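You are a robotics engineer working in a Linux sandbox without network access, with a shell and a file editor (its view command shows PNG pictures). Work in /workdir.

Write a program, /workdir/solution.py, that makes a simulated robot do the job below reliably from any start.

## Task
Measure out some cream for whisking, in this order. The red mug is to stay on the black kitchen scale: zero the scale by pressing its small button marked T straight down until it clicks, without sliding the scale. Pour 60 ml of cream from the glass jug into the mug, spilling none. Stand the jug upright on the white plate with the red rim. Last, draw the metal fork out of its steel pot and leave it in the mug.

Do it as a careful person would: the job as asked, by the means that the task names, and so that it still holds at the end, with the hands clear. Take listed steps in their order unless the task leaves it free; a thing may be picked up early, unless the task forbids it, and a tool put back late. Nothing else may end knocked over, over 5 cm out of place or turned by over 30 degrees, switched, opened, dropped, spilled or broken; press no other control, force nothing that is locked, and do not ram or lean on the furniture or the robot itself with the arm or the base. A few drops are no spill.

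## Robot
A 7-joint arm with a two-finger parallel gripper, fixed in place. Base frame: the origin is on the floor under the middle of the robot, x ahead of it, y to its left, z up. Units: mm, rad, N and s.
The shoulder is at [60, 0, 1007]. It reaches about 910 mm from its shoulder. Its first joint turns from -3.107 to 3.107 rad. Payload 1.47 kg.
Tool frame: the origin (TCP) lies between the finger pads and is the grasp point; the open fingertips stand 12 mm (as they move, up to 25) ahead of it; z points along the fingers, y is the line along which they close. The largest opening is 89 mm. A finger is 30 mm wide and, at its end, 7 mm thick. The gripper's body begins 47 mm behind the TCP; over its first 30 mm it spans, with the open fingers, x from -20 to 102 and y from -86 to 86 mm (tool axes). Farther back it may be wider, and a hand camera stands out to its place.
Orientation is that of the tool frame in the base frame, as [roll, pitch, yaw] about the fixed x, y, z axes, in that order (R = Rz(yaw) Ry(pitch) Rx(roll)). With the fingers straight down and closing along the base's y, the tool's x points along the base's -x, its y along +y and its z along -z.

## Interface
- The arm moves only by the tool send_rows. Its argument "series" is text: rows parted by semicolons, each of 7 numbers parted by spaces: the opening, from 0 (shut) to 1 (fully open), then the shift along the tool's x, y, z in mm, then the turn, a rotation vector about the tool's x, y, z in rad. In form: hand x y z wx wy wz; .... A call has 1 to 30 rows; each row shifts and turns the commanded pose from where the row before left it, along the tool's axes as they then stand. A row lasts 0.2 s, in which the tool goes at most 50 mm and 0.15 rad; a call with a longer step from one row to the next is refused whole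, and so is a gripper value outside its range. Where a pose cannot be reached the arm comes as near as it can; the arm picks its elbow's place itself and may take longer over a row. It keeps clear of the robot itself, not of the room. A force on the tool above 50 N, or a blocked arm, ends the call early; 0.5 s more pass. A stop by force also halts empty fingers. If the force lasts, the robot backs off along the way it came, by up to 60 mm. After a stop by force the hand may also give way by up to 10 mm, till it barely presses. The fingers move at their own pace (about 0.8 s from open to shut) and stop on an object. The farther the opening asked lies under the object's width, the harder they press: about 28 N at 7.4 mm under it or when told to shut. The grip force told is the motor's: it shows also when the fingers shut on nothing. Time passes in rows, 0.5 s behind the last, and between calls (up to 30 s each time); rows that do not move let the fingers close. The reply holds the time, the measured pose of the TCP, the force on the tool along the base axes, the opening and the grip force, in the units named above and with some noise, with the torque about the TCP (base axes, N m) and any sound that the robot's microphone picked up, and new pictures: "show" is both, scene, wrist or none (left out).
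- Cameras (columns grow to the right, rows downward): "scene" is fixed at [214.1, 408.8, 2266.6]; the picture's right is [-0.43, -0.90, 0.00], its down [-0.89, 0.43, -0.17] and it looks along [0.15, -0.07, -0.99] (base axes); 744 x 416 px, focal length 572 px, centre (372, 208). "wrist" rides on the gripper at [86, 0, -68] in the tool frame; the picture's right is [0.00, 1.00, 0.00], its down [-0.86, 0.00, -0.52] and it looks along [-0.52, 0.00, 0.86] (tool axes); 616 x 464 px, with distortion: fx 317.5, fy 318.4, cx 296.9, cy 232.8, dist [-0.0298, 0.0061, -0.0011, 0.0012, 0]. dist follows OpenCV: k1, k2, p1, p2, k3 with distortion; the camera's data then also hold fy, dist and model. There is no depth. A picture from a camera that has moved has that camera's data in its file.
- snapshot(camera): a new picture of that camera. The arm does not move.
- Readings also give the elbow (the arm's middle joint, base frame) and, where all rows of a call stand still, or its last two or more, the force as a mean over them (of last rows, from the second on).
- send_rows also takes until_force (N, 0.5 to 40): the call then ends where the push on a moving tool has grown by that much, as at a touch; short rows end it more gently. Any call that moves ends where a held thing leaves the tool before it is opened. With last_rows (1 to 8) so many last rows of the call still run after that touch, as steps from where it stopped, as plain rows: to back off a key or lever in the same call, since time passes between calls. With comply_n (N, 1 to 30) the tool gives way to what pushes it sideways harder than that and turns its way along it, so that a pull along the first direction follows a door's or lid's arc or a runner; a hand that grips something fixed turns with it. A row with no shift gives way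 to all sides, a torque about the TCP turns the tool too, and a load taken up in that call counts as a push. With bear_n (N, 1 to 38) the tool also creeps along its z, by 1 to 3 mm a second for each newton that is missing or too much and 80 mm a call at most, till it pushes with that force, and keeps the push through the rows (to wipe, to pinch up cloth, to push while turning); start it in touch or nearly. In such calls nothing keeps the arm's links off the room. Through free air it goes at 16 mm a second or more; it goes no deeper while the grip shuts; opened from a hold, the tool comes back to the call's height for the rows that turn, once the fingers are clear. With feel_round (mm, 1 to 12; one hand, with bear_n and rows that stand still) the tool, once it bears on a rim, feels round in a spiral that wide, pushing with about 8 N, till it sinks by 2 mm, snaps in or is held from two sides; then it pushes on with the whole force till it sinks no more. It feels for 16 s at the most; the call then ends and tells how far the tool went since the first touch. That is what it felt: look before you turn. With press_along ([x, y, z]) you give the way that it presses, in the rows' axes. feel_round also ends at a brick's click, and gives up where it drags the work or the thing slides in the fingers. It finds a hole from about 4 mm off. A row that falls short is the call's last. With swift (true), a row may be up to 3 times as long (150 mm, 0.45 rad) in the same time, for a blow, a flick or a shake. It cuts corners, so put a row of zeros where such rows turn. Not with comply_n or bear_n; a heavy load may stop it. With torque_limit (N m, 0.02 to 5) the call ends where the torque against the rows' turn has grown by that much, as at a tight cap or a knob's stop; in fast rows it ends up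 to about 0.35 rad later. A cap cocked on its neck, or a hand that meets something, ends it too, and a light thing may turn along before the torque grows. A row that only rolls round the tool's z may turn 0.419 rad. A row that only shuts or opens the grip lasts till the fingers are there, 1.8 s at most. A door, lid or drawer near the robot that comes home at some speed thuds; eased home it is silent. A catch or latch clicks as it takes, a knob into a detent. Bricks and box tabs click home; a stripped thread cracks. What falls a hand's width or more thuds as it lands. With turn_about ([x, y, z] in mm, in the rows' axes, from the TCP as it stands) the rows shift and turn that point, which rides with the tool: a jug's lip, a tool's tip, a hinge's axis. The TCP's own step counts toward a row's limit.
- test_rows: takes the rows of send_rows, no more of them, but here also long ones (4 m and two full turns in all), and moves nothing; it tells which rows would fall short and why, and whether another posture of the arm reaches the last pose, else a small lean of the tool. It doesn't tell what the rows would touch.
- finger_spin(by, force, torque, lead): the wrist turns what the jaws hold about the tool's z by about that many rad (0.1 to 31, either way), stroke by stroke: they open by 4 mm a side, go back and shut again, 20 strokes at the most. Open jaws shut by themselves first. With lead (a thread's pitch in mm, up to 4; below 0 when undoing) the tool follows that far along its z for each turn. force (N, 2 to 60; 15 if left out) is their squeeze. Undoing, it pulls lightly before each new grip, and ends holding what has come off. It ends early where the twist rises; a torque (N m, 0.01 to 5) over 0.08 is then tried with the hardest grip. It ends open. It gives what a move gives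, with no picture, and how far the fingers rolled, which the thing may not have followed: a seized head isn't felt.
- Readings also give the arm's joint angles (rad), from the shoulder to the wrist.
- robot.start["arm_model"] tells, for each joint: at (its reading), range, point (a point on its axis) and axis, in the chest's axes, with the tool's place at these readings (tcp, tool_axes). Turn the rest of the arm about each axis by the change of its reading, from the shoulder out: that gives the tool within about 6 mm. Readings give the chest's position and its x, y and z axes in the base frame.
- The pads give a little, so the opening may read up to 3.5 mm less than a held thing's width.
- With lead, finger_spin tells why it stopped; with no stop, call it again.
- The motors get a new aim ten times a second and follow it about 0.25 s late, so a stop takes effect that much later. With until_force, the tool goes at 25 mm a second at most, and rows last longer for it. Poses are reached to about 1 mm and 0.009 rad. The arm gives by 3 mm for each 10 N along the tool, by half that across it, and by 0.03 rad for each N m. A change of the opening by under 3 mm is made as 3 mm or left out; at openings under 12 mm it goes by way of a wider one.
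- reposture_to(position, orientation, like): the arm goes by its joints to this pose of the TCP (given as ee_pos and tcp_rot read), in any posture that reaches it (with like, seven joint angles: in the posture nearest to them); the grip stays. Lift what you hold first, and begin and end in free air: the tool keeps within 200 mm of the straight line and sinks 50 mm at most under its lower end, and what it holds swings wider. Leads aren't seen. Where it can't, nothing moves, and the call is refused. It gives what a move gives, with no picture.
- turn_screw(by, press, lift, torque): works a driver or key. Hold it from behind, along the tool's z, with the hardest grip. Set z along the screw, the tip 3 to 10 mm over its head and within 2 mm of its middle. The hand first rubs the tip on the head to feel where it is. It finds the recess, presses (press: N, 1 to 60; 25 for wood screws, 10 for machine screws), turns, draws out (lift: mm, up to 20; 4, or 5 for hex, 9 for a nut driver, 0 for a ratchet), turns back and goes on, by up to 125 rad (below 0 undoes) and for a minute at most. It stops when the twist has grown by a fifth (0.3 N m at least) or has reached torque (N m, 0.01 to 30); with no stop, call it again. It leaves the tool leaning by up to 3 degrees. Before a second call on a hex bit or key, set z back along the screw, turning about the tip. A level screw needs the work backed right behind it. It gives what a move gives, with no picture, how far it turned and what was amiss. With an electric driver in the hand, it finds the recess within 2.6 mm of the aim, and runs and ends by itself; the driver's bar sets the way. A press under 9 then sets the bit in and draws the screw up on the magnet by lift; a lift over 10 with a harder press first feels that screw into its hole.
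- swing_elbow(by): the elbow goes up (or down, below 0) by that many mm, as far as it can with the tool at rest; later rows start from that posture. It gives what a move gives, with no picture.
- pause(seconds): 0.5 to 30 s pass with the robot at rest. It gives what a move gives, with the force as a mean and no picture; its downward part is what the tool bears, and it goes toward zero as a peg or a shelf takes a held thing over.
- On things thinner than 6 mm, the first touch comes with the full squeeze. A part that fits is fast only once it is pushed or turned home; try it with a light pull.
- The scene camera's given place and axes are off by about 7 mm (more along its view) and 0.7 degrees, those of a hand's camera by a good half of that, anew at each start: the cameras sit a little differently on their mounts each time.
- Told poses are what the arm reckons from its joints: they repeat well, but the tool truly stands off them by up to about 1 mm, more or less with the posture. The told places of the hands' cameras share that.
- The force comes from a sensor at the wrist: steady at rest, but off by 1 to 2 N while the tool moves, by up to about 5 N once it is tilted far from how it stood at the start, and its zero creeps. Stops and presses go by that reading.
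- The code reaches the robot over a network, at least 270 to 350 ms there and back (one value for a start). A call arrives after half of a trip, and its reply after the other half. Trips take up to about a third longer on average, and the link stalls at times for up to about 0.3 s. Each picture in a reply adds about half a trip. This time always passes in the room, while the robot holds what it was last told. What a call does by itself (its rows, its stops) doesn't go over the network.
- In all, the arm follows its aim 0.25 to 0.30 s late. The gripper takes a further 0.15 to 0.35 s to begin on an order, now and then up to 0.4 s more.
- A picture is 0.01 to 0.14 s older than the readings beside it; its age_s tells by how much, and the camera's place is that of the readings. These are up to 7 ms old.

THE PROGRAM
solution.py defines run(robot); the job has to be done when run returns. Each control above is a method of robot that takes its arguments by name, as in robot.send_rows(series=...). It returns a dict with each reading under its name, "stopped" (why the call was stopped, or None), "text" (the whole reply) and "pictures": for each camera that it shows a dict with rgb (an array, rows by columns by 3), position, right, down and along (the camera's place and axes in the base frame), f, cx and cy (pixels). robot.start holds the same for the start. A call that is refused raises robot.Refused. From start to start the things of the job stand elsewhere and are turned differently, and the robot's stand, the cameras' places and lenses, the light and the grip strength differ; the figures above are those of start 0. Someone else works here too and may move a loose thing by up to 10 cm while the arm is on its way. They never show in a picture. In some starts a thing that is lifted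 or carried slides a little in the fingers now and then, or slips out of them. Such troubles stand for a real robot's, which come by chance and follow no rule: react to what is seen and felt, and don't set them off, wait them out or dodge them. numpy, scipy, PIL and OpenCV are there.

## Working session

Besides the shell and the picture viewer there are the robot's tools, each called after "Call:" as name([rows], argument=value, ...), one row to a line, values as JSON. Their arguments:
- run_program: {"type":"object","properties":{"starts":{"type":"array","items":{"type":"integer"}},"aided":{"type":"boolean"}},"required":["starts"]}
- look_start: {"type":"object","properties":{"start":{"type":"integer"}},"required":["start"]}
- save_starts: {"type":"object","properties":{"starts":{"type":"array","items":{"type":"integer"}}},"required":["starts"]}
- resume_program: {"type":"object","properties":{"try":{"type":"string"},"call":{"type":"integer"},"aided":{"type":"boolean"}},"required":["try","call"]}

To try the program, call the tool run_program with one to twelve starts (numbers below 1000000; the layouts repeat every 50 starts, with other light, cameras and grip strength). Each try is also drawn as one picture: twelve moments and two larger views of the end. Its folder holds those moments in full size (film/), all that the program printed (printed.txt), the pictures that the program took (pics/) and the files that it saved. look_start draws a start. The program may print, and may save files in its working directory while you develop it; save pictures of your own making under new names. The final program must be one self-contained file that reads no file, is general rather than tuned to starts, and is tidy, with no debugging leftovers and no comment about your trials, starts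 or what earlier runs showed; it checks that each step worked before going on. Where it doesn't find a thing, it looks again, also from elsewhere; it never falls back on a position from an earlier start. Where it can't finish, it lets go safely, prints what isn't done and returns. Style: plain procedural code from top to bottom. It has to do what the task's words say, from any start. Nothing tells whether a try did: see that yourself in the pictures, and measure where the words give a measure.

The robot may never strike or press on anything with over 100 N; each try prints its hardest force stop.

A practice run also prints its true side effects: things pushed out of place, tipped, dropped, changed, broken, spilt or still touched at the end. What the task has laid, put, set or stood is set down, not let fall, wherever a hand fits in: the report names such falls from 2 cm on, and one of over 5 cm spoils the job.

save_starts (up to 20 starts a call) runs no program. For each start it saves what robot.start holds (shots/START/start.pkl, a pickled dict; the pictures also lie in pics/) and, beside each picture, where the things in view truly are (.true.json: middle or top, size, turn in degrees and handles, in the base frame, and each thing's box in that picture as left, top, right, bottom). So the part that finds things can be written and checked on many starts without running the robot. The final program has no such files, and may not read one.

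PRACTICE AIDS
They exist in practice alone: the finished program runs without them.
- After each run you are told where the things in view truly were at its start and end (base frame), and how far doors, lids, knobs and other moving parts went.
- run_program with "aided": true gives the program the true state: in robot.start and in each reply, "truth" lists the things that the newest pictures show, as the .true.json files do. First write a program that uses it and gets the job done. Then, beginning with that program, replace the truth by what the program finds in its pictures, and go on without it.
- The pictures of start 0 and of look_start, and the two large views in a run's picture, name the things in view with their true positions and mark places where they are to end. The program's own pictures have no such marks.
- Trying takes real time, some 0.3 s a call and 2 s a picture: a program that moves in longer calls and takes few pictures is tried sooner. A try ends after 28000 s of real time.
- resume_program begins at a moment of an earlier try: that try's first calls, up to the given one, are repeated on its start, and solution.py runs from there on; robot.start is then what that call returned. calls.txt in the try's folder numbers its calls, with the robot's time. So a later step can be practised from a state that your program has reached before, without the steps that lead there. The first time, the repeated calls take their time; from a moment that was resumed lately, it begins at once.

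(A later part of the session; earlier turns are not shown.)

Call:
run_program(starts=[20,21,22,23,24,25,26,27,28,29,30,31], aided=true)

```text
start 20: the program ran to its end; ended at 149 s after 61 calls; force stops 0; side effects: none; picture: runs/022_start20/film.png
truly, at the start (base frame, mm): kitchen scale tare button middle [374.0, 169.0, 889.0], slid to -0.0 (shut 0.0, open 2.0); cream jug middle [168.0, 373.0, 935.0], turned -86.0 degrees; mug middle [422.0, 295.0, 934.0], turned 45.0 degrees; dessert plate middle [537.0, 124.0, 882.0], turned 49.0 degrees; fork middle [516.0, 507.0, 964.0], turned -101.0 degrees; kitchen scale middle [396.0, 269.0, 879.0], turned -45.0 degrees
truly, at the end (base frame, mm): kitchen scale tare button middle [374.0, 169.0, 889.0], slid to -0.0 (shut 0.0, open 2.0); cream jug middle [168.0, 373.0, 935.0], turned -86.0 degrees; mug middle [422.0, 295.0, 934.0], turned 45.0 degrees; dessert plate middle [537.0, 124.0, 882.0], turned 49.0 degrees; fork middle [403.0, 253.0, 973.0], turned -107.0 degrees; kitchen scale middle [396.0, 269.0, 879.0], turned -45.0 degrees; wooden spoon middle [597.0, 407.0, 1028.0], turned 122.0 degrees; wooden spatula middle [603.0, 447.0, 1029.0], turned 65.0 degrees; utensil pot middle [587.0, 417.0, 955.0], turned -45.0 degrees; utensil pot middle [516.0, 516.0, 945.0], turned -45.0 degrees
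truly, parts that move: kitchen scale tare button slides from 0 (shut) to 2 (open) mm: -0 at the start, -0 to -0 on the way, -0 at the end
DROPPED at 50
All done.

start 21: the program ran to its end; ended at 162 s after 83 calls; force stops 0; side effects: none; picture: runs/022_start21/film.png
truly, at the start (base frame, mm): kitchen scale tare button middle [409.0, 275.0, 889.0], slid to -0.0 (shut 0.0, open 2.0); cream jug middle [194.0, 422.0, 935.0], turned 3.0 degrees; mug middle [457.0, 401.0, 934.0], turned 45.0 degrees; dessert plate middle [587.0, 161.0, 882.0], turned -95.0 degrees; fork middle [551.0, 614.0, 964.0], turned -101.0 degrees; kitchen scale middle [431.0, 375.0, 879.0], turned -45.0 degrees
truly, at the end (base frame, mm): kitchen scale tare button middle [409.0, 275.0, 889.0], slid to -0.0 (shut 0.0, open 2.0); cream jug middle [194.0, 422.0, 935.0], turned 3.0 degrees; mug middle [457.0, 401.0, 934.0], turned 45.0 degrees; dessert plate middle [587.0, 161.0, 882.0], turned -95.0 degrees; fork middle [559.0, 623.0, 965.0], turned 10.0 degrees; kitchen scale middle [431.0, 375.0, 879.0], turned -45.0 degrees; wooden spatula middle [638.0, 553.0, 1029.0], turned 65.0 degrees; wooden spoon middle [632.0, 513.0, 1028.0], turned 120.0 degrees; utensil pot middle [552.0, 622.0, 945.0], turned -45.0 degrees; utensil pot middle [622.0, 523.0, 955.0], turned -45.0 degrees; copper saucepan middle [580.0, 721.0, 1422.0], turned -135.0 degrees; copper saucepan middle [410.0, 890.0, 1520.0], turned -135.0 degrees
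truly, parts that move: kitchen scale tare button slides from 0 (shut) to 2 (open) mm: -0 at the start, -0 to -0 on the way, -0 at the end; dishwasher program dial turns from 0 (shut) to 240 (open) degrees: 0 at the start, 0 to 0 on the way, 0 at the end
DROPPED at 65
the fork's pot is not where it was
the fork's pot is not where it was
the fork's pot is not where it was
the fork's pot is not where it was

start 22: the program ran to its end; ended at 201 s after 90 calls; force stops 0; side effects: wooden spoon was pushed out of place; wooden spatula was pushed out of place; utensil pot is still touched; picture: runs/022_start22/film.png
truly, at the start (base frame, mm): kitchen scale tare button middle [374.0, 240.0, 889.0], slid to -0.0 (shut 0.0, open 2.0); cream jug middle [267.0, 570.0, 935.0], turned -180.0 degrees; mug middle [422.0, 366.0, 934.0], turned 45.0 degrees; dessert plate middle [476.0, 95.0, 882.0], turned -45.0 degrees; fork middle [516.0, 578.0, 964.0], turned -101.0 degrees; kitchen scale middle [396.0, 339.0, 879.0], turned -45.0 degrees
truly, at the end (base frame, mm): cream jug middle [267.0, 570.0, 935.0], turned -180.0 degrees; mug middle [422.0, 366.0, 934.0], turned 45.0 degrees; dessert plate middle [476.0, 95.0, 882.0], turned -45.0 degrees; fork middle [518.0, 580.0, 965.0], turned -49.0 degrees; kitchen scale middle [396.0, 339.0, 879.0], turned -45.0 degrees; wooden spatula middle [588.0, 546.0, 1031.0], turned 84.0 degrees; wooden spoon middle [610.0, 533.0, 1021.0], turned 25.0 degrees; utensil pot middle [589.0, 506.0, 960.0], turned -38.0 degrees; utensil pot middle [518.0, 591.0, 945.0], turned -41.0 degrees; copper saucepan middle [544.0, 686.0, 1422.0], turned -135.0 degrees
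truly, parts that move: kitchen scale tare button slides from 0 (shut) to 2 (open) mm: -0 at the start, -0 to -0 on the way, -0 at the end
DROPPED at 72
the hand was stopped on its way
the hand was stopped on its way
the hand was stopped on its way
the hand was stopped on its way
CUT

start 23: the program ran to its end; ended at 95 s after 48 calls; force stops 0; side effects: none; picture: runs/022_start23/film.png
truly, at the start (base frame, mm): kitchen scale tare button middle [409.0, 204.0, 889.0], slid to -0.0 (shut 0.0, open 2.0); cream jug middle [380.0, 535.0, 935.0], turned 131.0 degrees; mug middle [457.0, 330.0, 934.0], turned 45.0 degrees; dessert plate middle [672.0, 227.0, 882.0], turned 37.0 degrees; fork middle [551.0, 543.0, 964.0], turned -101.0 degrees; kitchen scale middle [431.0, 304.0, 879.0], turned -45.0 degrees
truly, at the end (base frame, mm): kitchen scale tare button middle [409.0, 204.0, 889.0], slid to -0.0 (shut 0.0, open 2.0); cream jug middle [380.0, 535.0, 935.0], turned 131.0 degrees; mug middle [457.0, 330.0, 934.0], turned 45.0 degrees; dessert plate middle [672.0, 227.0, 882.0], turned 37.0 degrees; fork middle [529.0, 529.0, 979.0], turned 146.0 degrees; kitchen scale middle [431.0, 304.0, 879.0], turned -45.0 degrees; wooden spoon middle [632.0, 443.0, 1028.0], turned 120.0 degrees; wooden spatula middle [638.0, 483.0, 1029.0], turned 65.0 degrees; utensil pot middle [552.0, 551.0, 945.0], turned -45.0 degrees; utensil pot middle [622.0, 453.0, 955.0], turned -45.0 degrees; copper saucepan middle [580.0, 650.0, 1422.0], turned -135.0 degrees
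truly, parts that move: kitchen scale tare button slides from 0 (shut) to 2 (open) mm: -0 at the start, -0 to -0 on the way, -0 at the end
DROPPED at 78
the fork is not in its pot
the fork is not in its pot

start 24: the program ran to its end; ended at 168 s after 76 calls; force stops 4, the hardest at 65 N; side effects: none; picture: runs/022_start24/film.png
truly, at the start (base frame, mm): kitchen scale tare button middle [384.0, -45.0, 889.0], slid to -0.0 (shut 0.0, open 2.0); cream jug middle [577.0, 198.0, 935.0], turned -127.0 degrees; mug middle [507.0, 10.0, 934.0], turned 0.0 degrees; dessert plate middle [585.0, -268.0, 882.0], turned 22.0 degrees; fork middle [723.0, 94.0, 964.0], turned -146.0 degrees; kitchen scale middle [470.0, 10.0, 879.0], turned -90.0 degrees
truly, at the end (base frame, mm): kitchen scale tare button middle [384.0, -45.0, 889.0], slid to -0.0 (shut 0.0, open 2.0); cream jug middle [577.0, 198.0, 935.0], turned -127.0 degrees; mug middle [507.0, 10.0, 934.0], turned 0.0 degrees; dessert plate middle [585.0, -268.0, 882.0], turned 22.0 degrees; fork middle [741.0, 104.0, 965.0], turned -10.0 degrees; kitchen scale middle [470.0, 10.0, 879.0], turned -90.0 degrees; wooden spatula middle [742.0, -10.0, 1029.0], turned 20.0 degrees; wooden spoon middle [710.0, -34.0, 1028.0], turned 75.0 degrees; copper saucepan middle [820.0, 149.0, 1422.0], turned 180.0 degrees; utensil pot middle [730.0, 100.0, 945.0], turned -90.0 degrees; utensil pot middle [710.0, -20.0, 955.0], turned -90.0 degrees
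truly, parts that move: kitchen scale tare button slides from 0 (shut) to 2 (open) mm: -0 at the start, -0 to -0 on the way, -0 at the end
DROPPED at 85
the hand was stopped on its way
the hand was stopped on its way
the hand was stopped on its way
the hand was stopped on its way

start 25: the program ran to its end; ended at 161 s after 83 calls; force stops 0; side effects: none; picture: runs/022_start25/film.png
truly, at the start (base frame, mm): kitchen scale tare button middle [409.0, 275.0, 889.0], slid to -0.0 (shut 0.0, open 2.0); cream jug middle [308.0, 629.0, 935.0], turned -131.0 degrees; mug middle [458.0, 401.0, 934.0], turned 45.0 degrees; dessert plate middle [694.0, 302.0, 882.0], turned 62.0 degrees; fork middle [551.0, 613.0, 964.0], turned -101.0 degrees; kitchen scale middle [431.0, 375.0, 879.0], turned -45.0 degrees
truly, at the end (base frame, mm): kitchen scale tare button middle [409.0, 275.0, 889.0], slid to -0.0 (shut 0.0, open 2.0); cream jug middle [308.0, 629.0, 935.0], turned -131.0 degrees; mug middle [458.0, 401.0, 934.0], turned 45.0 degrees; dessert plate middle [694.0, 302.0, 882.0], turned 62.0 degrees; fork middle [561.0, 621.0, 966.0], turned 32.0 degrees; kitchen scale middle [431.0, 375.0, 879.0], turned -45.0 degrees; wooden spatula middle [638.0, 553.0, 1029.0], turned 65.0 degrees; wooden spoon middle [633.0, 513.0, 1028.0], turned 120.0 degrees; utensil pot middle [552.0, 622.0, 945.0], turned -45.0 degrees; utensil pot middle [622.0, 523.0, 955.0], turned -45.0 degrees; copper saucepan middle [580.0, 721.0, 1422.0], turned -135.0 degrees; copper saucepan middle [410.0, 890.0, 1520.0], turned -135.0 degrees
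truly, parts that move: kitchen scale tare button slides from 0 (shut) to 2 (open) mm: -0 at the start, -0 to -0 on the way, -0 at the end
DROPPED at 100
the fork's pot is not where it was
the fork's pot is not where it was
the fork's pot is not where it was
the fork's pot is not where it was

start 26: the program ran to its end; ended at 205 s after 96 calls; force stops 0; side effects: none; picture: runs/022_start26/film.png
truly, at the start (base frame, mm): kitchen scale tare button middle [339.0, 275.0, 889.0], slid to -0.0 (shut 0.0, open 2.0); cream jug middle [136.0, 471.0, 935.0], turned 58.0 degrees; mug middle [387.0, 401.0, 934.0], turned 45.0 degrees; dessert plate middle [581.0, 233.0, 882.0], turned -63.0 degrees; fork middle [480.0, 613.0, 964.0], turned -101.0 degrees; kitchen scale middle [361.0, 375.0, 879.0], turned -45.0 degrees; wooden spoon middle [562.0, 513.0, 1028.0], turned -16.0 degrees
truly, at the end (base frame, mm): kitchen scale tare button middle [339.0, 275.0, 889.0], slid to -0.0 (shut 0.0, open 2.0); cream jug middle [136.0, 471.0, 935.0], turned 58.0 degrees; mug middle [387.0, 401.0, 934.0], turned 45.0 degrees; dessert plate middle [581.0, 233.0, 882.0], turned -63.0 degrees; fork middle [486.0, 616.0, 965.0], turned -65.0 degrees; kitchen scale middle [361.0, 375.0, 879.0], turned -45.0 degrees; wooden spatula middle [566.0, 553.0, 1029.0], turned 61.0 degrees; wooden spoon middle [584.0, 517.0, 1022.0], turned -8.0 degrees; utensil pot middle [551.0, 523.0, 955.0], turned -46.0 degrees; utensil pot middle [481.0, 622.0, 945.0], turned -45.0 degrees; copper saucepan middle [509.0, 721.0, 1422.0], turned -135.0 degrees
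truly, parts that move: kitchen scale tare button slides from 0 (shut) to 2 (open) mm: -0 at the start, -0 to -0 on the way, -0 at the end
the fork was badly held and is back in its pot
DROPPED at 110
the hand was stopped on its way
the hand was stopped on its way
CUT

start 27: the program ran to its end; ended at 182 s after 85 calls; force stops 0; side effects: none; picture: runs/022_start27/film.png
truly, at the start (base frame, mm): kitchen scale tare button middle [409.0, 275.0, 889.0], slid to -0.0 (shut 0.0, open 2.0); cream jug middle [265.0, 488.0, 935.0], turned 103.0 degrees; mug middle [458.0, 401.0, 934.0], turned 45.0 degrees; dessert plate middle [633.0, 191.0, 882.0], turned 56.0 degrees; fork middle [551.0, 613.0, 964.0], turned -101.0 degrees; kitchen scale middle [431.0, 375.0, 879.0], turned -45.0 degrees
truly, at the end (base frame, mm): kitchen scale tare button middle [409.0, 275.0, 889.0], slid to -0.0 (shut 0.0, open 2.0); cream jug middle [265.0, 488.0, 935.0], turned 103.0 degrees; mug middle [458.0, 401.0, 934.0], turned 45.0 degrees; dessert plate middle [633.0, 191.0, 882.0], turned 56.0 degrees; fork middle [550.0, 631.0, 965.0], turned 77.0 degrees; kitchen scale middle [431.0, 375.0, 879.0], turned -45.0 degrees; wooden spatula middle [638.0, 553.0, 1029.0], turned 65.0 degrees; wooden spoon middle [633.0, 513.0, 1028.0], turned 120.0 degrees; utensil pot middle [552.0, 622.0, 945.0], turned -45.0 degrees; utensil pot middle [622.0, 523.0, 955.0], turned -45.0 degrees; copper saucepan middle [580.0, 721.0, 1422.0], turned -135.0 degrees
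truly, parts that move: kitchen scale tare button slides from 0 (shut) to 2 (open) mm: -0 at the start, -0 to -0 on the way, -0 at the end
DROPPED at 125
the fork's pot is not where it was
the fork's pot is not where it was
the fork's pot is not where it was
the fork's pot is not where it was

start 28: the program ran to its end; ended at 159 s after 79 calls; force stops 0; side effects: none; picture: runs/022_start28/film.png
truly, at the start (base frame, mm): kitchen scale tare button middle [409.0, 275.0, 889.0], slid to -0.0 (shut 0.0, open 2.0); cream jug middle [362.0, 610.0, 935.0], turned 50.0 degrees; mug middle [458.0, 401.0, 934.0], turned 45.0 degrees; dessert plate middle [517.0, 135.0, 882.0], turned 41.0 degrees; fork middle [551.0, 613.0, 964.0], turned -101.0 degrees; kitchen scale middle [431.0, 375.0, 879.0], turned -45.0 degrees
truly, at the end (base frame, mm): kitchen scale tare button middle [409.0, 275.0, 889.0], slid to -0.0 (shut 0.0, open 2.0); cream jug middle [362.0, 610.0, 935.0], turned 50.0 degrees; mug middle [458.0, 401.0, 934.0], turned 45.0 degrees; dessert plate middle [517.0, 135.0, 882.0], turned 41.0 degrees; fork middle [542.0, 586.0, 979.0], turned -88.0 degrees; kitchen scale middle [431.0, 375.0, 879.0], turned -45.0 degrees; wooden spoon middle [633.0, 513.0, 1028.0], turned 120.0 degrees; wooden spatula middle [638.0, 553.0, 1029.0], turned 65.0 degrees; utensil pot middle [552.0, 622.0, 945.0], turned -45.0 degrees; utensil pot middle [622.0, 523.0, 955.0], turned -45.0 degrees; copper saucepan middle [580.0, 721.0, 1422.0], turned -135.0 degrees; copper saucepan middle [410.0, 890.0, 1520.0], turned -135.0 degrees
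truly, parts that move: kitchen scale tare button slides from 0 (shut) to 2 (open) mm: -0 at the start, -0 to -0 on the way, -0 at the end
DROPPED at 58
the fork has moved
the fork has moved
the fork has moved
the fork is not in its pot

start 29: the program ran to its end; ended at 127 s after 61 calls; force stops 0; side effects: none; picture: runs/022_start29/film.png
truly, at the start (base frame, mm): kitchen scale tare button middle [339.0, 204.0, 889.0], slid to -0.0 (shut 0.0, open 2.0); cream jug middle [228.0, 530.0, 935.0], turned -6.0 degrees; mug middle [387.0, 330.0, 934.0], turned 45.0 degrees; dessert plate middle [571.0, 188.0, 882.0], turned 119.0 degrees; fork middle [480.0, 543.0, 964.0], turned -101.0 degrees; kitchen scale middle [361.0, 304.0, 879.0], turned -45.0 degrees; wooden spoon middle [562.0, 443.0, 1028.0], turned -16.0 degrees; wooden spatula middle [567.0, 483.0, 1029.0], turned 65.0 degrees
truly, at the end (base frame, mm): kitchen scale tare button middle [339.0, 204.0, 889.0], slid to -0.0 (shut 0.0, open 2.0); cream jug middle [228.0, 530.0, 935.0], turned -6.0 degrees; mug middle [387.0, 330.0, 934.0], turned 45.0 degrees; dessert plate middle [571.0, 188.0, 882.0], turned 119.0 degrees; fork middle [368.0, 288.0, 973.0], turned -101.0 degrees; kitchen scale middle [361.0, 304.0, 879.0], turned -45.0 degrees; wooden spoon middle [585.0, 447.0, 1023.0], turned 2.0 degrees; wooden spatula middle [567.0, 483.0, 1029.0], turned 63.0 degrees; utensil pot middle [552.0, 453.0, 955.0], turned -45.0 degrees; utensil pot middle [481.0, 551.0, 945.0], turned -45.0 degrees
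truly, parts that move: kitchen scale tare button slides from 0 (shut) to 2 (open) mm: -0 at the start, -0 to -0 on the way, -0 at the end
DROPPED at 92
All done.

start 30: the program ran to its end; ended at 139 s after 66 calls; force stops 0; side effects: none; picture: runs/022_start30/film.png
truly, at the start (base frame, mm): kitchen scale tare button middle [339.0, 275.0, 889.0], slid to -0.0 (shut 0.0, open 2.0); cream jug middle [127.0, 485.0, 935.0], turned 19.0 degrees; mug middle [387.0, 401.0, 934.0], turned 45.0 degrees; dessert plate middle [489.0, 110.0, 882.0], turned 13.0 degrees; fork middle [480.0, 613.0, 964.0], turned -101.0 degrees; kitchen scale middle [361.0, 375.0, 879.0], turned -45.0 degrees
truly, at the end (base frame, mm): kitchen scale tare button middle [339.0, 275.0, 889.0], slid to -0.0 (shut 0.0, open 2.0); cream jug middle [127.0, 485.0, 935.0], turned 19.0 degrees; mug middle [387.0, 401.0, 934.0], turned 45.0 degrees; dessert plate middle [489.0, 110.0, 882.0], turned 13.0 degrees; fork middle [369.0, 359.0, 973.0], turned -99.0 degrees; kitchen scale middle [361.0, 375.0, 879.0], turned -45.0 degrees; wooden spoon middle [562.0, 513.0, 1028.0], turned 122.0 degrees; wooden spatula middle [567.0, 553.0, 1029.0], turned 65.0 degrees; utensil pot middle [552.0, 523.0, 955.0], turned -45.0 degrees; utensil pot middle [481.0, 622.0, 945.0], turned -45.0 degrees
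truly, parts that move: kitchen scale tare button slides from 0 (shut) to 2 (open) mm: -0 at the start, -0 to -0 on the way, -0 at the end
the fork was badly held and is back in its pot
All done.

start 31: the program ran to its end; ended at 137 s after 66 calls; force stops 0; side effects: none; picture: runs/022_start31/film.png
truly, at the start (base frame, mm): kitchen scale tare button middle [409.0, 204.0, 889.0], slid to -0.0 (shut 0.0, open 2.0); cream jug middle [353.0, 539.0, 935.0], turned -58.0 degrees; mug middle [458.0, 330.0, 934.0], turned 45.0 degrees; dessert plate middle [540.0, 72.0, 882.0], turned 180.0 degrees; fork middle [551.0, 543.0, 964.0], turned -101.0 degrees; kitchen scale middle [431.0, 304.0, 879.0], turned -45.0 degrees; wooden spoon middle [633.0, 442.0, 1028.0], turned -16.0 degrees
truly, at the end (base frame, mm): kitchen scale tare button middle [409.0, 204.0, 889.0], slid to -0.0 (shut 0.0, open 2.0); cream jug middle [353.0, 539.0, 935.0], turned -58.0 degrees; mug middle [457.0, 330.0, 934.0], turned 45.0 degrees; dessert plate middle [540.0, 72.0, 882.0], turned 180.0 degrees; fork middle [434.0, 289.0, 973.0], turned -109.0 degrees; kitchen scale middle [431.0, 304.0, 879.0], turned -45.0 degrees; wooden spoon middle [633.0, 442.0, 1028.0], turned 122.0 degrees; wooden spatula middle [638.0, 482.0, 1029.0], turned 65.0 degrees; utensil pot middle [622.0, 452.0, 955.0], turned -45.0 degrees; dishwasher program dial middle [284.0, 185.0, 752.0], turned to 0.0 degrees (shut 0.0, open 240.0); utensil pot middle [552.0, 551.0, 945.0], turned -45.0 degrees
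truly, parts that move: kitchen scale tare button slides from 0 (shut) to 2 (open) mm: -0 at the start, -0 to -0 on the way, -0 at the end; dishwasher program dial turns from 0 (shut) to 240 (open) degrees: 0 at the start, 0 to 0 on the way, 0 at the end
the fork was badly held and is back in its pot
All done.
```

```bash
cd /workdir; ls; wc -l sol.py sol_v2.py; cat mk.sh; cat g4.py; cat g4_drv.py
```

```text
c1.py
cal1.py
chk.py
core.py
d1.py
dbg.py
dev.py
e1.py
e2.py
e3.py
e4.py
e5.py
e6.py
f1.py
f2.py
f3.py
f4.py
f5.py
f6.py
f7.py
f8.py
g1.py
g2_drv.py
g2v.py
g3_drv.py
g4.py
g4_drv.py
h.py
j1.py
j2.py
j3.py
k1.py
m1.py
mk.sh
mont.py
o1.py
o2.py
o3.py
pics
pics.py
rd.sh
runs
shots
sol.py
sol_v1.py
sol_v2.py
solution.py
start0
t1.py
t2.py
t3.py
t4.py
t5.py
t6.py
t7.py
t8.py
t9.py
tab.py
tmp
vis.py
vis2.py
xlib.py
 1072 sol.py
  940 sol_v2.py
 2012 total
#!/bin/bash
cd /workdir; cat sol.py dbg.py > solution.py; python -c "import solution" && echo built

import sys,dev
starts=[int(a.split(':')[0]) for a in sys.argv[1:]]; H=[int(a.split(':')[1]) for a in sys.argv[1:]]
tab={tuple(float(round(v)) for v in dev.load(i)['ee_pos']):h for i,h in zip(starts,H)}
open('solution.py','w').write(open('sol.py').read()+'TAB=%r\n'%tab+open('g4_drv.py').read()+open('dbg.py').read().replace('>400','>200'))

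_move=move; _fg=fork_grip; _arm={}
def move(robot,way,opening,**k):
    H=_arm.get("H",0)
    if H>0 and opening==0 and "fork" in now:
        hs=[fork_end(w)[2]-869.4 for w in [tool()]+way]
        if hs[-1]>=H:
            j=next(i for i,h in enumerate(hs) if h>=H); a,b=([tool()]+way)[j-1:j+1]; f=(H-hs[j-1])/(hs[j]-hs[j-1])
            mid=a[0]+f*(b[0]-a[0]),a[1]@Rotation.from_rotvec(f*Rotation.from_matrix(a[1].T@b[1]).as_rotvec()).as_matrix()
            _move(robot,way[:j-1]+[mid],0,**k); fingers_to(robot,44); _arm["H"]=0
            raise Trouble("DROPPED at %d"%H)
    if H<0 and k.get("until_force")==4:
        way=[(way[0][0]+H*way[0][1][:,2],way[0][1])]; _arm["H"]=0
    _move(robot,way,opening,**k)
def run(robot):
    now.update(robot.start, camera_shift=np.zeros(3), slip=np.zeros(4), jug_from=None, first_tilt=45 * DEG)
    point, axes = tool()
    _arm["H"]=min(TAB.items(),key=lambda kv:np.linalg.norm(np.array(kv[0])-point))[1]
    wrist = camera(robot.start["pictures"]["wrist"])
    now.update(camera_at=(wrist["at"] - point) @ axes, camera_axes=axes.T @ wrist["axes"])
    scale=find_scale(robot)
    scale,mug,_=survey_scale(robot,scale)
    grams=weigh(robot,scale)[0]
    for attempt in range(5):
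        try:
            put_fork_in_mug(robot, mug, draw_fork(robot, scale, choosy=attempt < 3))
            require(fork_is_in_mug(robot, scale, grams)[0], "the fork is not in the mug")
            print("All done."); return
        except (Trouble, robot.Refused) as trouble:
            print(trouble)
            if "not in its pot" in str(trouble) and attempt>1: return
        let_go_safely(robot)
```

```bash
cd /workdir; sed -n 1,420p sol.py
```

```text
"""Zero the scale, pour 60 ml of cream into the mug, stand the jug on the plate, put the fork in the mug.

Things are found by fitting their outlines to the edges in the hand camera's pictures, and the
cream is measured by reading the scale's display. Lengths are in mm, angles in rad.
A place is a pair (point on the counter, heading); a pose is a pair (point, axes).
"""
import cv2
import numpy as np
from scipy.spatial.transform import Rotation

DEG = np.pi / 180
UP = np.array([0.0, 0.0, 1.0])
OPEN = 89.0
SHOULDER = np.array([60.0, 0.0, 1007.0])

WANTED = 60.0                               # grams; cream weighs 1 g per ml
GRAMS_PER_DEGREE = 12.0                     # what one more degree of tilt lets out of the jug

# The scale's axes: x to the right along its display, y away from it, z up from the counter.
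DISPLAY = np.array([0.0, -85.4, 18.3])
BUTTON = np.array([54.5, -86.0, 21.0])
MUG_TOP = 110.0
PLATE_WELL = 8.0

# The jug's axes: z up from the middle of its foot, x away from its handle.
JUG_RADIUS, JUG_TOP, JUG_FOOT = 46.0, 130.0, 39.0
HANDLE_GRIP = np.array([-73.0, 0.0, 98.5])  # here the fingertips bear on the wall, so the jug cannot swing
GRASP_TILT = 55 * DEG
CARRY_TILT = 20 * DEG                       # leaning forward eases the jug's twist on the pads
POUR_HEADING = 32 * DEG                     # from the scale's x axis
POUR_ROLL = 30 * DEG                        # pouring a little over the side leaves the display in view

FORK_LENGTH = 195.0
POT_TOP = 150.0
POT = 40.0, 7.0, 152.0                      # a vessel, as the fork feels it: its bore's radius, floor and top
MUG = 35.0, 25.0, 112.0

DIGIT_PITCH = 11.12
DIGITS = """
..++#+... ...+++... ..++#++.. ..++#+... ....+++.. .+++++++. ...++++.. ++++++++. ..+++++.. ..++#+...
.+#####.. ..####... .+#####+. .######+. ....###.. .######+. .+#####+. +#######. .######+. .######..
.##+.+#+. .##+##... +##+.+##. +##..+##. ...+###.. .##...... .##+.+##. .....+##. +##..+##. +##..+##.
+##...##. .+.+##... .++...##. .+...+##. ..+#+##.. .##...... .##...... .....##+. +##...##. +#+...##.
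+##...##. ...+##... .....+##. .....+#+. ..##.##.. .##+##+.. +#+.++... ....+#+.. .##+.+#+. +#+...##.
+#+...##. ...+##... ....+##+. ...###+.. .+#..##.. +#######. +######+. ....##... ..####+.. +##..+##.
+#+...##. ...+##... ...+##+.. ...+###+. +#+..##.. .++..+##. +##+.+##. ...+#+... .##++##+. .#######.
+##...##. ...+##... ..+##+... .....+##. ##+++##+. ......##+ +##...##+ ...##.... +##...##. ..+++.##.
.##...##. ...+##... .+##..... +++...##. ######### .+....##+ +##...##. ..+##.... +#+...##+ ......##.
.##+.+#+. ...+##... +##+..... +##..+##. .....##+. +##..+##. .##+.+##. ..+#+.... +##...##. .##..##+.
.+#####.. .#######+ +#######. .######+. .....##.. .######+. .+#####+. ..##+.... .######+. .+#####..
...+++... .+++++++. ++++++++. ..+++++.. .....++.. ..++++... ...++++.. ..+++.... ..++#++.. ..++++...
"""

now = {}        # the arm's latest readings, the hand camera's mount, and how the jug sits in the grip


class Trouble(Exception):
    """A step did not come out as it should."""


def require(condition, complaint):
    if not condition:
        raise Trouble(complaint)


# ---------------------------------------------------------------- geometry

def yaw(angle):
    return Rotation.from_rotvec(np.multiply.outer(angle, UP)).as_matrix()


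def pitch(angle):
    return Rotation.from_rotvec(np.multiply.outer(angle, [0.0, 1.0, 0.0])).as_matrix()


def wrap(angle):
    return (angle + np.pi) % (2 * np.pi) - np.pi


def unit(vector):
    return vector / np.linalg.norm(vector, axis=-1, keepdims=True)


def bearing(point, origin=SHOULDER):
    return np.arctan2(point[1] - origin[1], point[0] - origin[0])


def beside(place, offset):
    return place[0] + yaw(place[1]) @ offset


def within(place, point):
    return (point - place[0]) @ yaw(place[1])


def hand(heading, tilt):
    """Tool axes with the fingers swung up from straight down by tilt, the camera in front."""
    return yaw(heading) @ pitch(-tilt) @ np.diag([1.0, -1.0, -1.0])


def chain(corners, pieces):
    """An outline through these corners, as short segments. Its brighter side is on the left."""
    corners = np.array(corners, float)
    points = np.linspace(corners[:-1], corners[1:], pieces + 1, axis=1)
    return np.stack([points[:, :-1], points[:, 1:]], 2).reshape(-1, 2, 3)


def ring(radius, height, pieces=48):
    return chain(yaw(np.linspace(0, 2 * np.pi, pieces + 1)) @ [radius / np.cos(np.pi / pieces), 0, height], 1)


def oblong(middle, x, y, pieces):
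    return chain([[-x, -y, 0], [x, -y, 0], [x, y, 0], [-x, y, 0], [-x, -y, 0]], pieces) + middle


def put(outline, points, axes=None):
    """The outline at one pose or at many."""
    if axes is not None:
        outline = outline @ np.swapaxes(axes, -1, -2)[..., None, :, :]
    return outline + points[..., None, None, :]


def level(xy):
    return np.concatenate([xy[..., :2], 0 * xy[..., :1]], -1)


def grid(place, xs, ys, step):
    x, y = np.meshgrid(np.arange(*xs, step), np.arange(*ys, step))
    return np.column_stack([x.ravel(), y.ravel(), 0 * x.ravel()]) @ yaw(place[1]).T + place[0]


def peaks(points, marks, count, apart):
    found = []
    for k in np.argsort(-marks):
        if len(found) < count and all(np.linalg.norm(points[k] - other) > apart for other in found):
            found.append(points[k])
    return found


# ---------------------------------------------------------------- pictures and outline fitting

def camera(picture, shift=(0, 0, 0)):
    axes = np.column_stack([picture["right"], picture["down"], picture["along"]])
    return {"rgb": np.float32(picture["rgb"]), "at": picture["position"] + axes @ shift, "axes": axes,
            "focal": np.array([picture["f"], picture.get("fy", picture["f"])]),
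            "centre": np.array([picture["cx"], picture["cy"]]),
            "dist": np.zeros(5) if picture.get("dist") is None else np.array(picture["dist"])}


def project(pic, points):
    local = np.float32((points - pic["at"]) @ pic["axes"])
    depth = np.maximum(local[..., 2], 1)
    x, y = np.clip(local[..., 0] / depth, -2, 2), np.clip(local[..., 1] / depth, -2, 2)
    k1, k2, p1, p2, _ = np.float32(pic["dist"])
    r2 = x * x + y * y
    gain = 1 + r2 * (k1 + r2 * k2) + 2 * (p1 * y + p2 * x)
    return np.stack([x * gain + p2 * r2, y * gain + p1 * r2], -1) * pic["focal"] + pic["centre"]


def probe(image, pixels):
    values = cv2.remap(image, np.float32(pixels).reshape(-1, pixels.shape[-2], 2), None, cv2.INTER_LINEAR)
    return values.reshape(pixels.shape[:-1] + image.shape[2:])


def smooth(image, pixels):
    return cv2.GaussianBlur(image, (0, 0), pixels)


def edges(channel, faint, blur=0.8, either_way=False):
    """The directions of a channel's edges; those under `faint` levels a pixel count for little."""
    channel = smooth(channel, 0.7)
    slope = (cv2.Sobel(channel, -1, 1, 0) + 1j * cv2.Sobel(channel, -1, 0, 1)) / 8
    power = 2 if either_way else 1
    slope = (slope / np.hypot(abs(slope), faint)) ** power
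    return smooth(np.float32(np.dstack([slope.real, slope.imag])), blur), power


def support(pic, field, outline):
    """How well each segment of the outline lies on an edge, from -1 to 1."""
    directions, power = field
    ends = project(pic, outline)
    along = ends[..., 1, :] - ends[..., 0, :]
    normal = along[..., 1] - 1j * along[..., 0]
    normal = (normal / (abs(normal) + 1e-9)) ** power
    found = probe(directions, (ends[..., 0, :] + ends[..., 1, :]) / 2)
    return found[..., 0] * normal.real + found[..., 1] * normal.imag


def search(mark, slack, first=1200, rounds=10):
    """The offsets, about within the slack, that get the best mark, and that mark."""
    chance = np.random.default_rng(0)
    tries = chance.uniform(-1, 1, (first, len(slack))) * slack
    tries[0] = 0
    marks = mark(tries)
    for _ in range(rounds):
        keep = np.argsort(-marks)[:20]
        best = tries[keep]
        more = best[chance.integers(0, 8, 150)] + chance.normal(size=(150, 20)) @ (best - best.mean(0)) / 6
        tries, marks = np.vstack([best, more]), np.concatenate([marks[keep], mark(more)])
    return tries[np.argmax(marks)], marks.max()


def slide(pic, field, outline, guess, slack):
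    """Where on the counter, near the guess, the outline fits best, and how well."""
    shift, mark = search(lambda x: support(pic, field, put(outline, guess + level(x))).mean(-1), [slack, slack],
                         first=int(200 + slack ** 2))
    return guess + level(shift), mark


def redness(pic):
    red, green = pic["rgb"][..., 0], pic["rgb"][..., 1]
    return 200 * (red - green) / (red + green + 20)


def glass_edges(pic):
    return edges(pic["rgb"][..., 2], 2, either_way=True)


# ---------------------------------------------------------------- the arm

def tool():
    return np.array(now["ee_pos"], float), Rotation.from_euler("xyz", now["tcp_rot"]).as_matrix()


def steer(robot, way, opening, mm=45, rad=0.13, rest=0, start=None, **options):
    """Send the tool through the poses of the way, in rows of at most mm and rad. True unless stopped."""
    point, axes = start or tool()
    rows = []
    for next_point, next_axes in way:
        shift, turn = next_point - point, Rotation.from_matrix(axes.T @ next_axes).as_rotvec()
        count = int(max(np.linalg.norm(shift) / mm, np.linalg.norm(turn) / rad)) + 1
        for k in range(count):
            rows.append([*shift @ axes @ Rotation.from_rotvec(turn * k / count).as_matrix() / count, *turn / count])
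        point, axes = next_point, next_axes
    rows += [[0] * 6] * rest
    for k in range(0, len(rows), 30):
        series = "; ".join("%.3f %.2f %.2f %.2f %.5f %.5f %.5f" % (opening / OPEN, *row) for row in rows[k:k + 30])
        now["heard"] = None
        now.update(robot.send_rows(series=series, **options))
        if now["stopped"]:
            return False
    return True


def move(robot, way, opening, **options):
    """Steer through free air, and make sure of arriving."""
    require(steer(robot, way, opening, **options), "the hand was stopped on its way")
    point, axes = tool()
    astray = Rotation.from_matrix(axes.T @ way[-1][1]).magnitude()
    require(np.linalg.norm(point - way[-1][0]) < 12 and astray < 0.08, "a pose is out of reach")


def fingers_to(robot, opening):
    steer(robot, [], opening, rest=4)
    return now["gripper_width"]


def in_reach(point, axes):
    return np.linalg.norm(point - 290 * axes[:, 2] - SHOULDER) < 690


def viewpoint(eye, heading, ahead=0.0):
    """The tool's pose that has the camera at the eye, looking down or by an angle ahead."""
    axes = hand(heading, 31 * DEG + ahead)
    return eye - axes @ now["camera_at"], axes


def straighten_arm(robot, pose):
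    """Go to a pose near by with the elbow up and the wrist unwound, which leaves the joints most room."""
    try:
        now.update(robot.reposture_to(position=pose[0].tolist(),
                                      orientation=Rotation.from_matrix(pose[1]).as_euler("xyz").tolist(),
                                      like=[float(bearing(pose[0])), -0.55, 0, 1.95, 0, 1.1, 0]))
    except robot.Refused:
        move(robot, [pose], now["gripper_width"])


def look(robot):
    """A picture from the hand camera, with the tool's pose at that moment."""
    picture = robot.snapshot(camera="wrist")["pictures"]["wrist"]
    pic = camera(picture, now["camera_shift"])
    axes = Rotation.from_matrix(pic["axes"] @ now["camera_axes"].T).as_matrix()
    pic["tool"] = picture["position"] - axes @ now["camera_at"], axes
    return pic


def look_from(robot, eye, heading, ahead=0.0):
    move(robot, [viewpoint(eye, heading, ahead)], OPEN)
    return look(robot)


def overview(robot, place, offset, ahead=0.0):
    """Rise clear of everything and look at the counter from this offset to the place."""
    pose = viewpoint(beside(place, offset), place[1] + 90 * DEG, ahead)
    point, axes = tool()
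    clear = min(pose[0][2], place[0][2] + 280)
    if point[2] < clear - 10:
        steer(robot, [(np.array([point[0], point[1], clear]), axes)], now["gripper_width"])
    straighten_arm(robot, pose)
    if now["gripper_width"] < OPEN - 3:
        fingers_to(robot, OPEN)
    return look(robot)


def calibrate_camera(robot):
    """The open fingers' outline shows how far the camera sits off its given place."""
    pic = look(robot)
    y = now["gripper_width"] / 2
    finger = np.vstack([chain([[15, y + 3, 11.7], [15, y + 6, 11.7]], 2),
                        chain([[-10, y, 11.2], [10, y, 11.2]], 6),
                        chain([[-14.2, y, -12], [-14.2, y, 6]], 6),
                        chain([[15, y + 7.6, 10], [15, y + 7.6, 0]], 4),
                        chain([[15, y + 8.8, -7], [15, y + 8.8, -22]], 6)])
    both = put(np.vstack([finger, finger[:, ::-1] * [1, -1, 1]]), *pic["tool"])
    field = edges(pic["rgb"][..., 1], 12)
    shift, mark = search(lambda x: support(pic, field, put(both, -x @ pic["axes"].T)).mean(-1), [8, 8, 13], 6000, 14)
    require(mark > 0.35, "the fingers do not show clearly enough to place the camera")
    now["camera_shift"] = now["camera_shift"] + shift


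# ---------------------------------------------------------------- the scale and the mug

def display_outline():
    return oblong(DISPLAY, 30.3, 12.3, 6)


def fit_scale(pic, guess, slack):
    """Fit display and body; slack holds mm sideways, the share of the distance, and the turn."""
    field = edges(pic["rgb"][..., 1], 20)
    outline = np.vstack([display_outline(), oblong([0, 0, 17], 84.5, 109.3, 6)[:, ::-1]])
    display = beside(guess, DISPLAY)

    def poses(x):
        axes = yaw(guess[1] + x[..., 3])
        return display + level(x) + (display - pic["at"]) * x[..., 2:3] - axes @ DISPLAY, axes

    x, mark = search(lambda x: support(pic, field, put(outline, *poses(x))).mean(-1), [slack[0], *slack], rounds=14)
    return (poses(x)[0], guess[1] + x[3]), mark


def spot_scale(pic):
    """The scale's place, found by its display, a light oblong on black, or None."""
    green = smooth(pic["rgb"][..., 1], 0.6)
    guesses = []
    for threshold in (110, 80, 140, 55):
        for contour in cv2.findContours(np.uint8(green > threshold), cv2.RETR_LIST, cv2.CHAIN_APPROX_SIMPLE)[0]:
            if cv2.contourArea(contour) < 80:
                continue
            flat = cv2.undistortPoints(np.float32((contour - pic["centre"]) / pic["focal"]), np.eye(3), pic["dist"])
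            rays = np.insert(flat[:, 0], 2, 1, axis=1) @ pic["axes"].T
            if rays[:, 2].max() > -0.2:
                continue
            cast = np.float32(1000 * rays[:, :2] / -rays[:, 2:])
            middle, (length, width), angle = cv2.minAreaRect(cast)
            if length < width:
                length, width, angle = width, length, angle + 90
            if not 1.8 * width < length < 3.3 * width or cv2.contourArea(cast) < 0.6 * length * width:
                continue
            display = pic["at"] + np.array([*middle, -1000]) * 60 / length
            for heading in (angle * DEG, angle * DEG + np.pi):
                guess = display - yaw(heading) @ DISPLAY, heading
                body = project(pic, put(oblong([0, 0, 18], 72, 80, 5), guess[0], yaw(heading))[:, 0])
                known = any(np.linalg.norm(level(guess[0] - other[0])) < 40 for other in guesses)
                if 0 < np.median(probe(green, body)) < threshold and not known:
                    guesses.append(guess)
    fits = [fit_scale(pic, guess, [3, 0.08, 4 * DEG]) for guess in guesses[:24]]
    scale, mark = max(fits, key=lambda fit: fit[1], default=(None, 0))
    return scale if mark > 0.5 else None


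def read_display(pic, scale):
    """The grams that the display shows, or None if no clear number is seen there."""
    green = np.ascontiguousarray(pic["rgb"][..., 1])
    axes = yaw(scale[1])
    at, mark = slide(pic, edges(green, 30), display_outline() @ axes.T, scale[0], 10)
    if mark < 0.5:
        return None
    rows = [line.split() for line in DIGITS.strip().splitlines()]
    glyphs = [np.float32([["#+.".index(dot) for dot in row[digit]] for row in rows]) for digit in range(10)]
    glyphs = [smooth(cv2.resize(glyph, None, fx=3, fy=3), 1.0) for glyph in glyphs]
    x, y = np.meshgrid(np.arange(-16, 17), np.arange(20.5, -21, -1))
    cell = np.dstack([x, y, 0 * x]) * DIGIT_PITCH / 27 + DISPLAY + [0, 2.1, 0]
    for count in (3, 2, 1):
        number = ""
        for k in range(count):
            middle = (k - (count - 1) / 2 - 0.8) * DIGIT_PITCH
            patch = probe(green, project(pic, (cell + [middle, 0, 0]) @ axes.T + at))
            marks = [cv2.matchTemplate(patch, glyph, cv2.TM_CCOEFF_NORMED).max() for glyph in glyphs]
            if max(marks) > 0.75:
                number += str(np.argmax(marks))
        if len(number) == count:
            return int(number)
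    return None


def find_scale(robot):
    """Find the scale roughly, in the first pictures or by looking round, and calibrate the camera over it."""
    scale = None
    for picture in robot.start["pictures"].values():
        scale = scale or spot_scale(camera(picture))
    point, axes = tool()
    heading = bearing(scale[0] if scale else point)
    lookout = SHOULDER + yaw(heading) @ [380, 0, 270]
    steer(robot, [(lookout, axes)], OPEN)
    for pan in (0, -45, 45, -90, 90):
        if scale is None:
            straighten_arm(robot, (lookout, hand(heading + pan * DEG, 40 * DEG)))
            scale = spot_scale(look(robot))
    require(scale, "the scale is not to be seen")
    for sideways in (0, 40, -40):
        overview(robot, scale, [sideways, -20, 500], 6 * DEG)
        try:
            calibrate_camera(robot)
            return scale
        except Trouble:
            continue
    raise Trouble("the hand camera could not be calibrated")


def find_mug(pic, guess):
```

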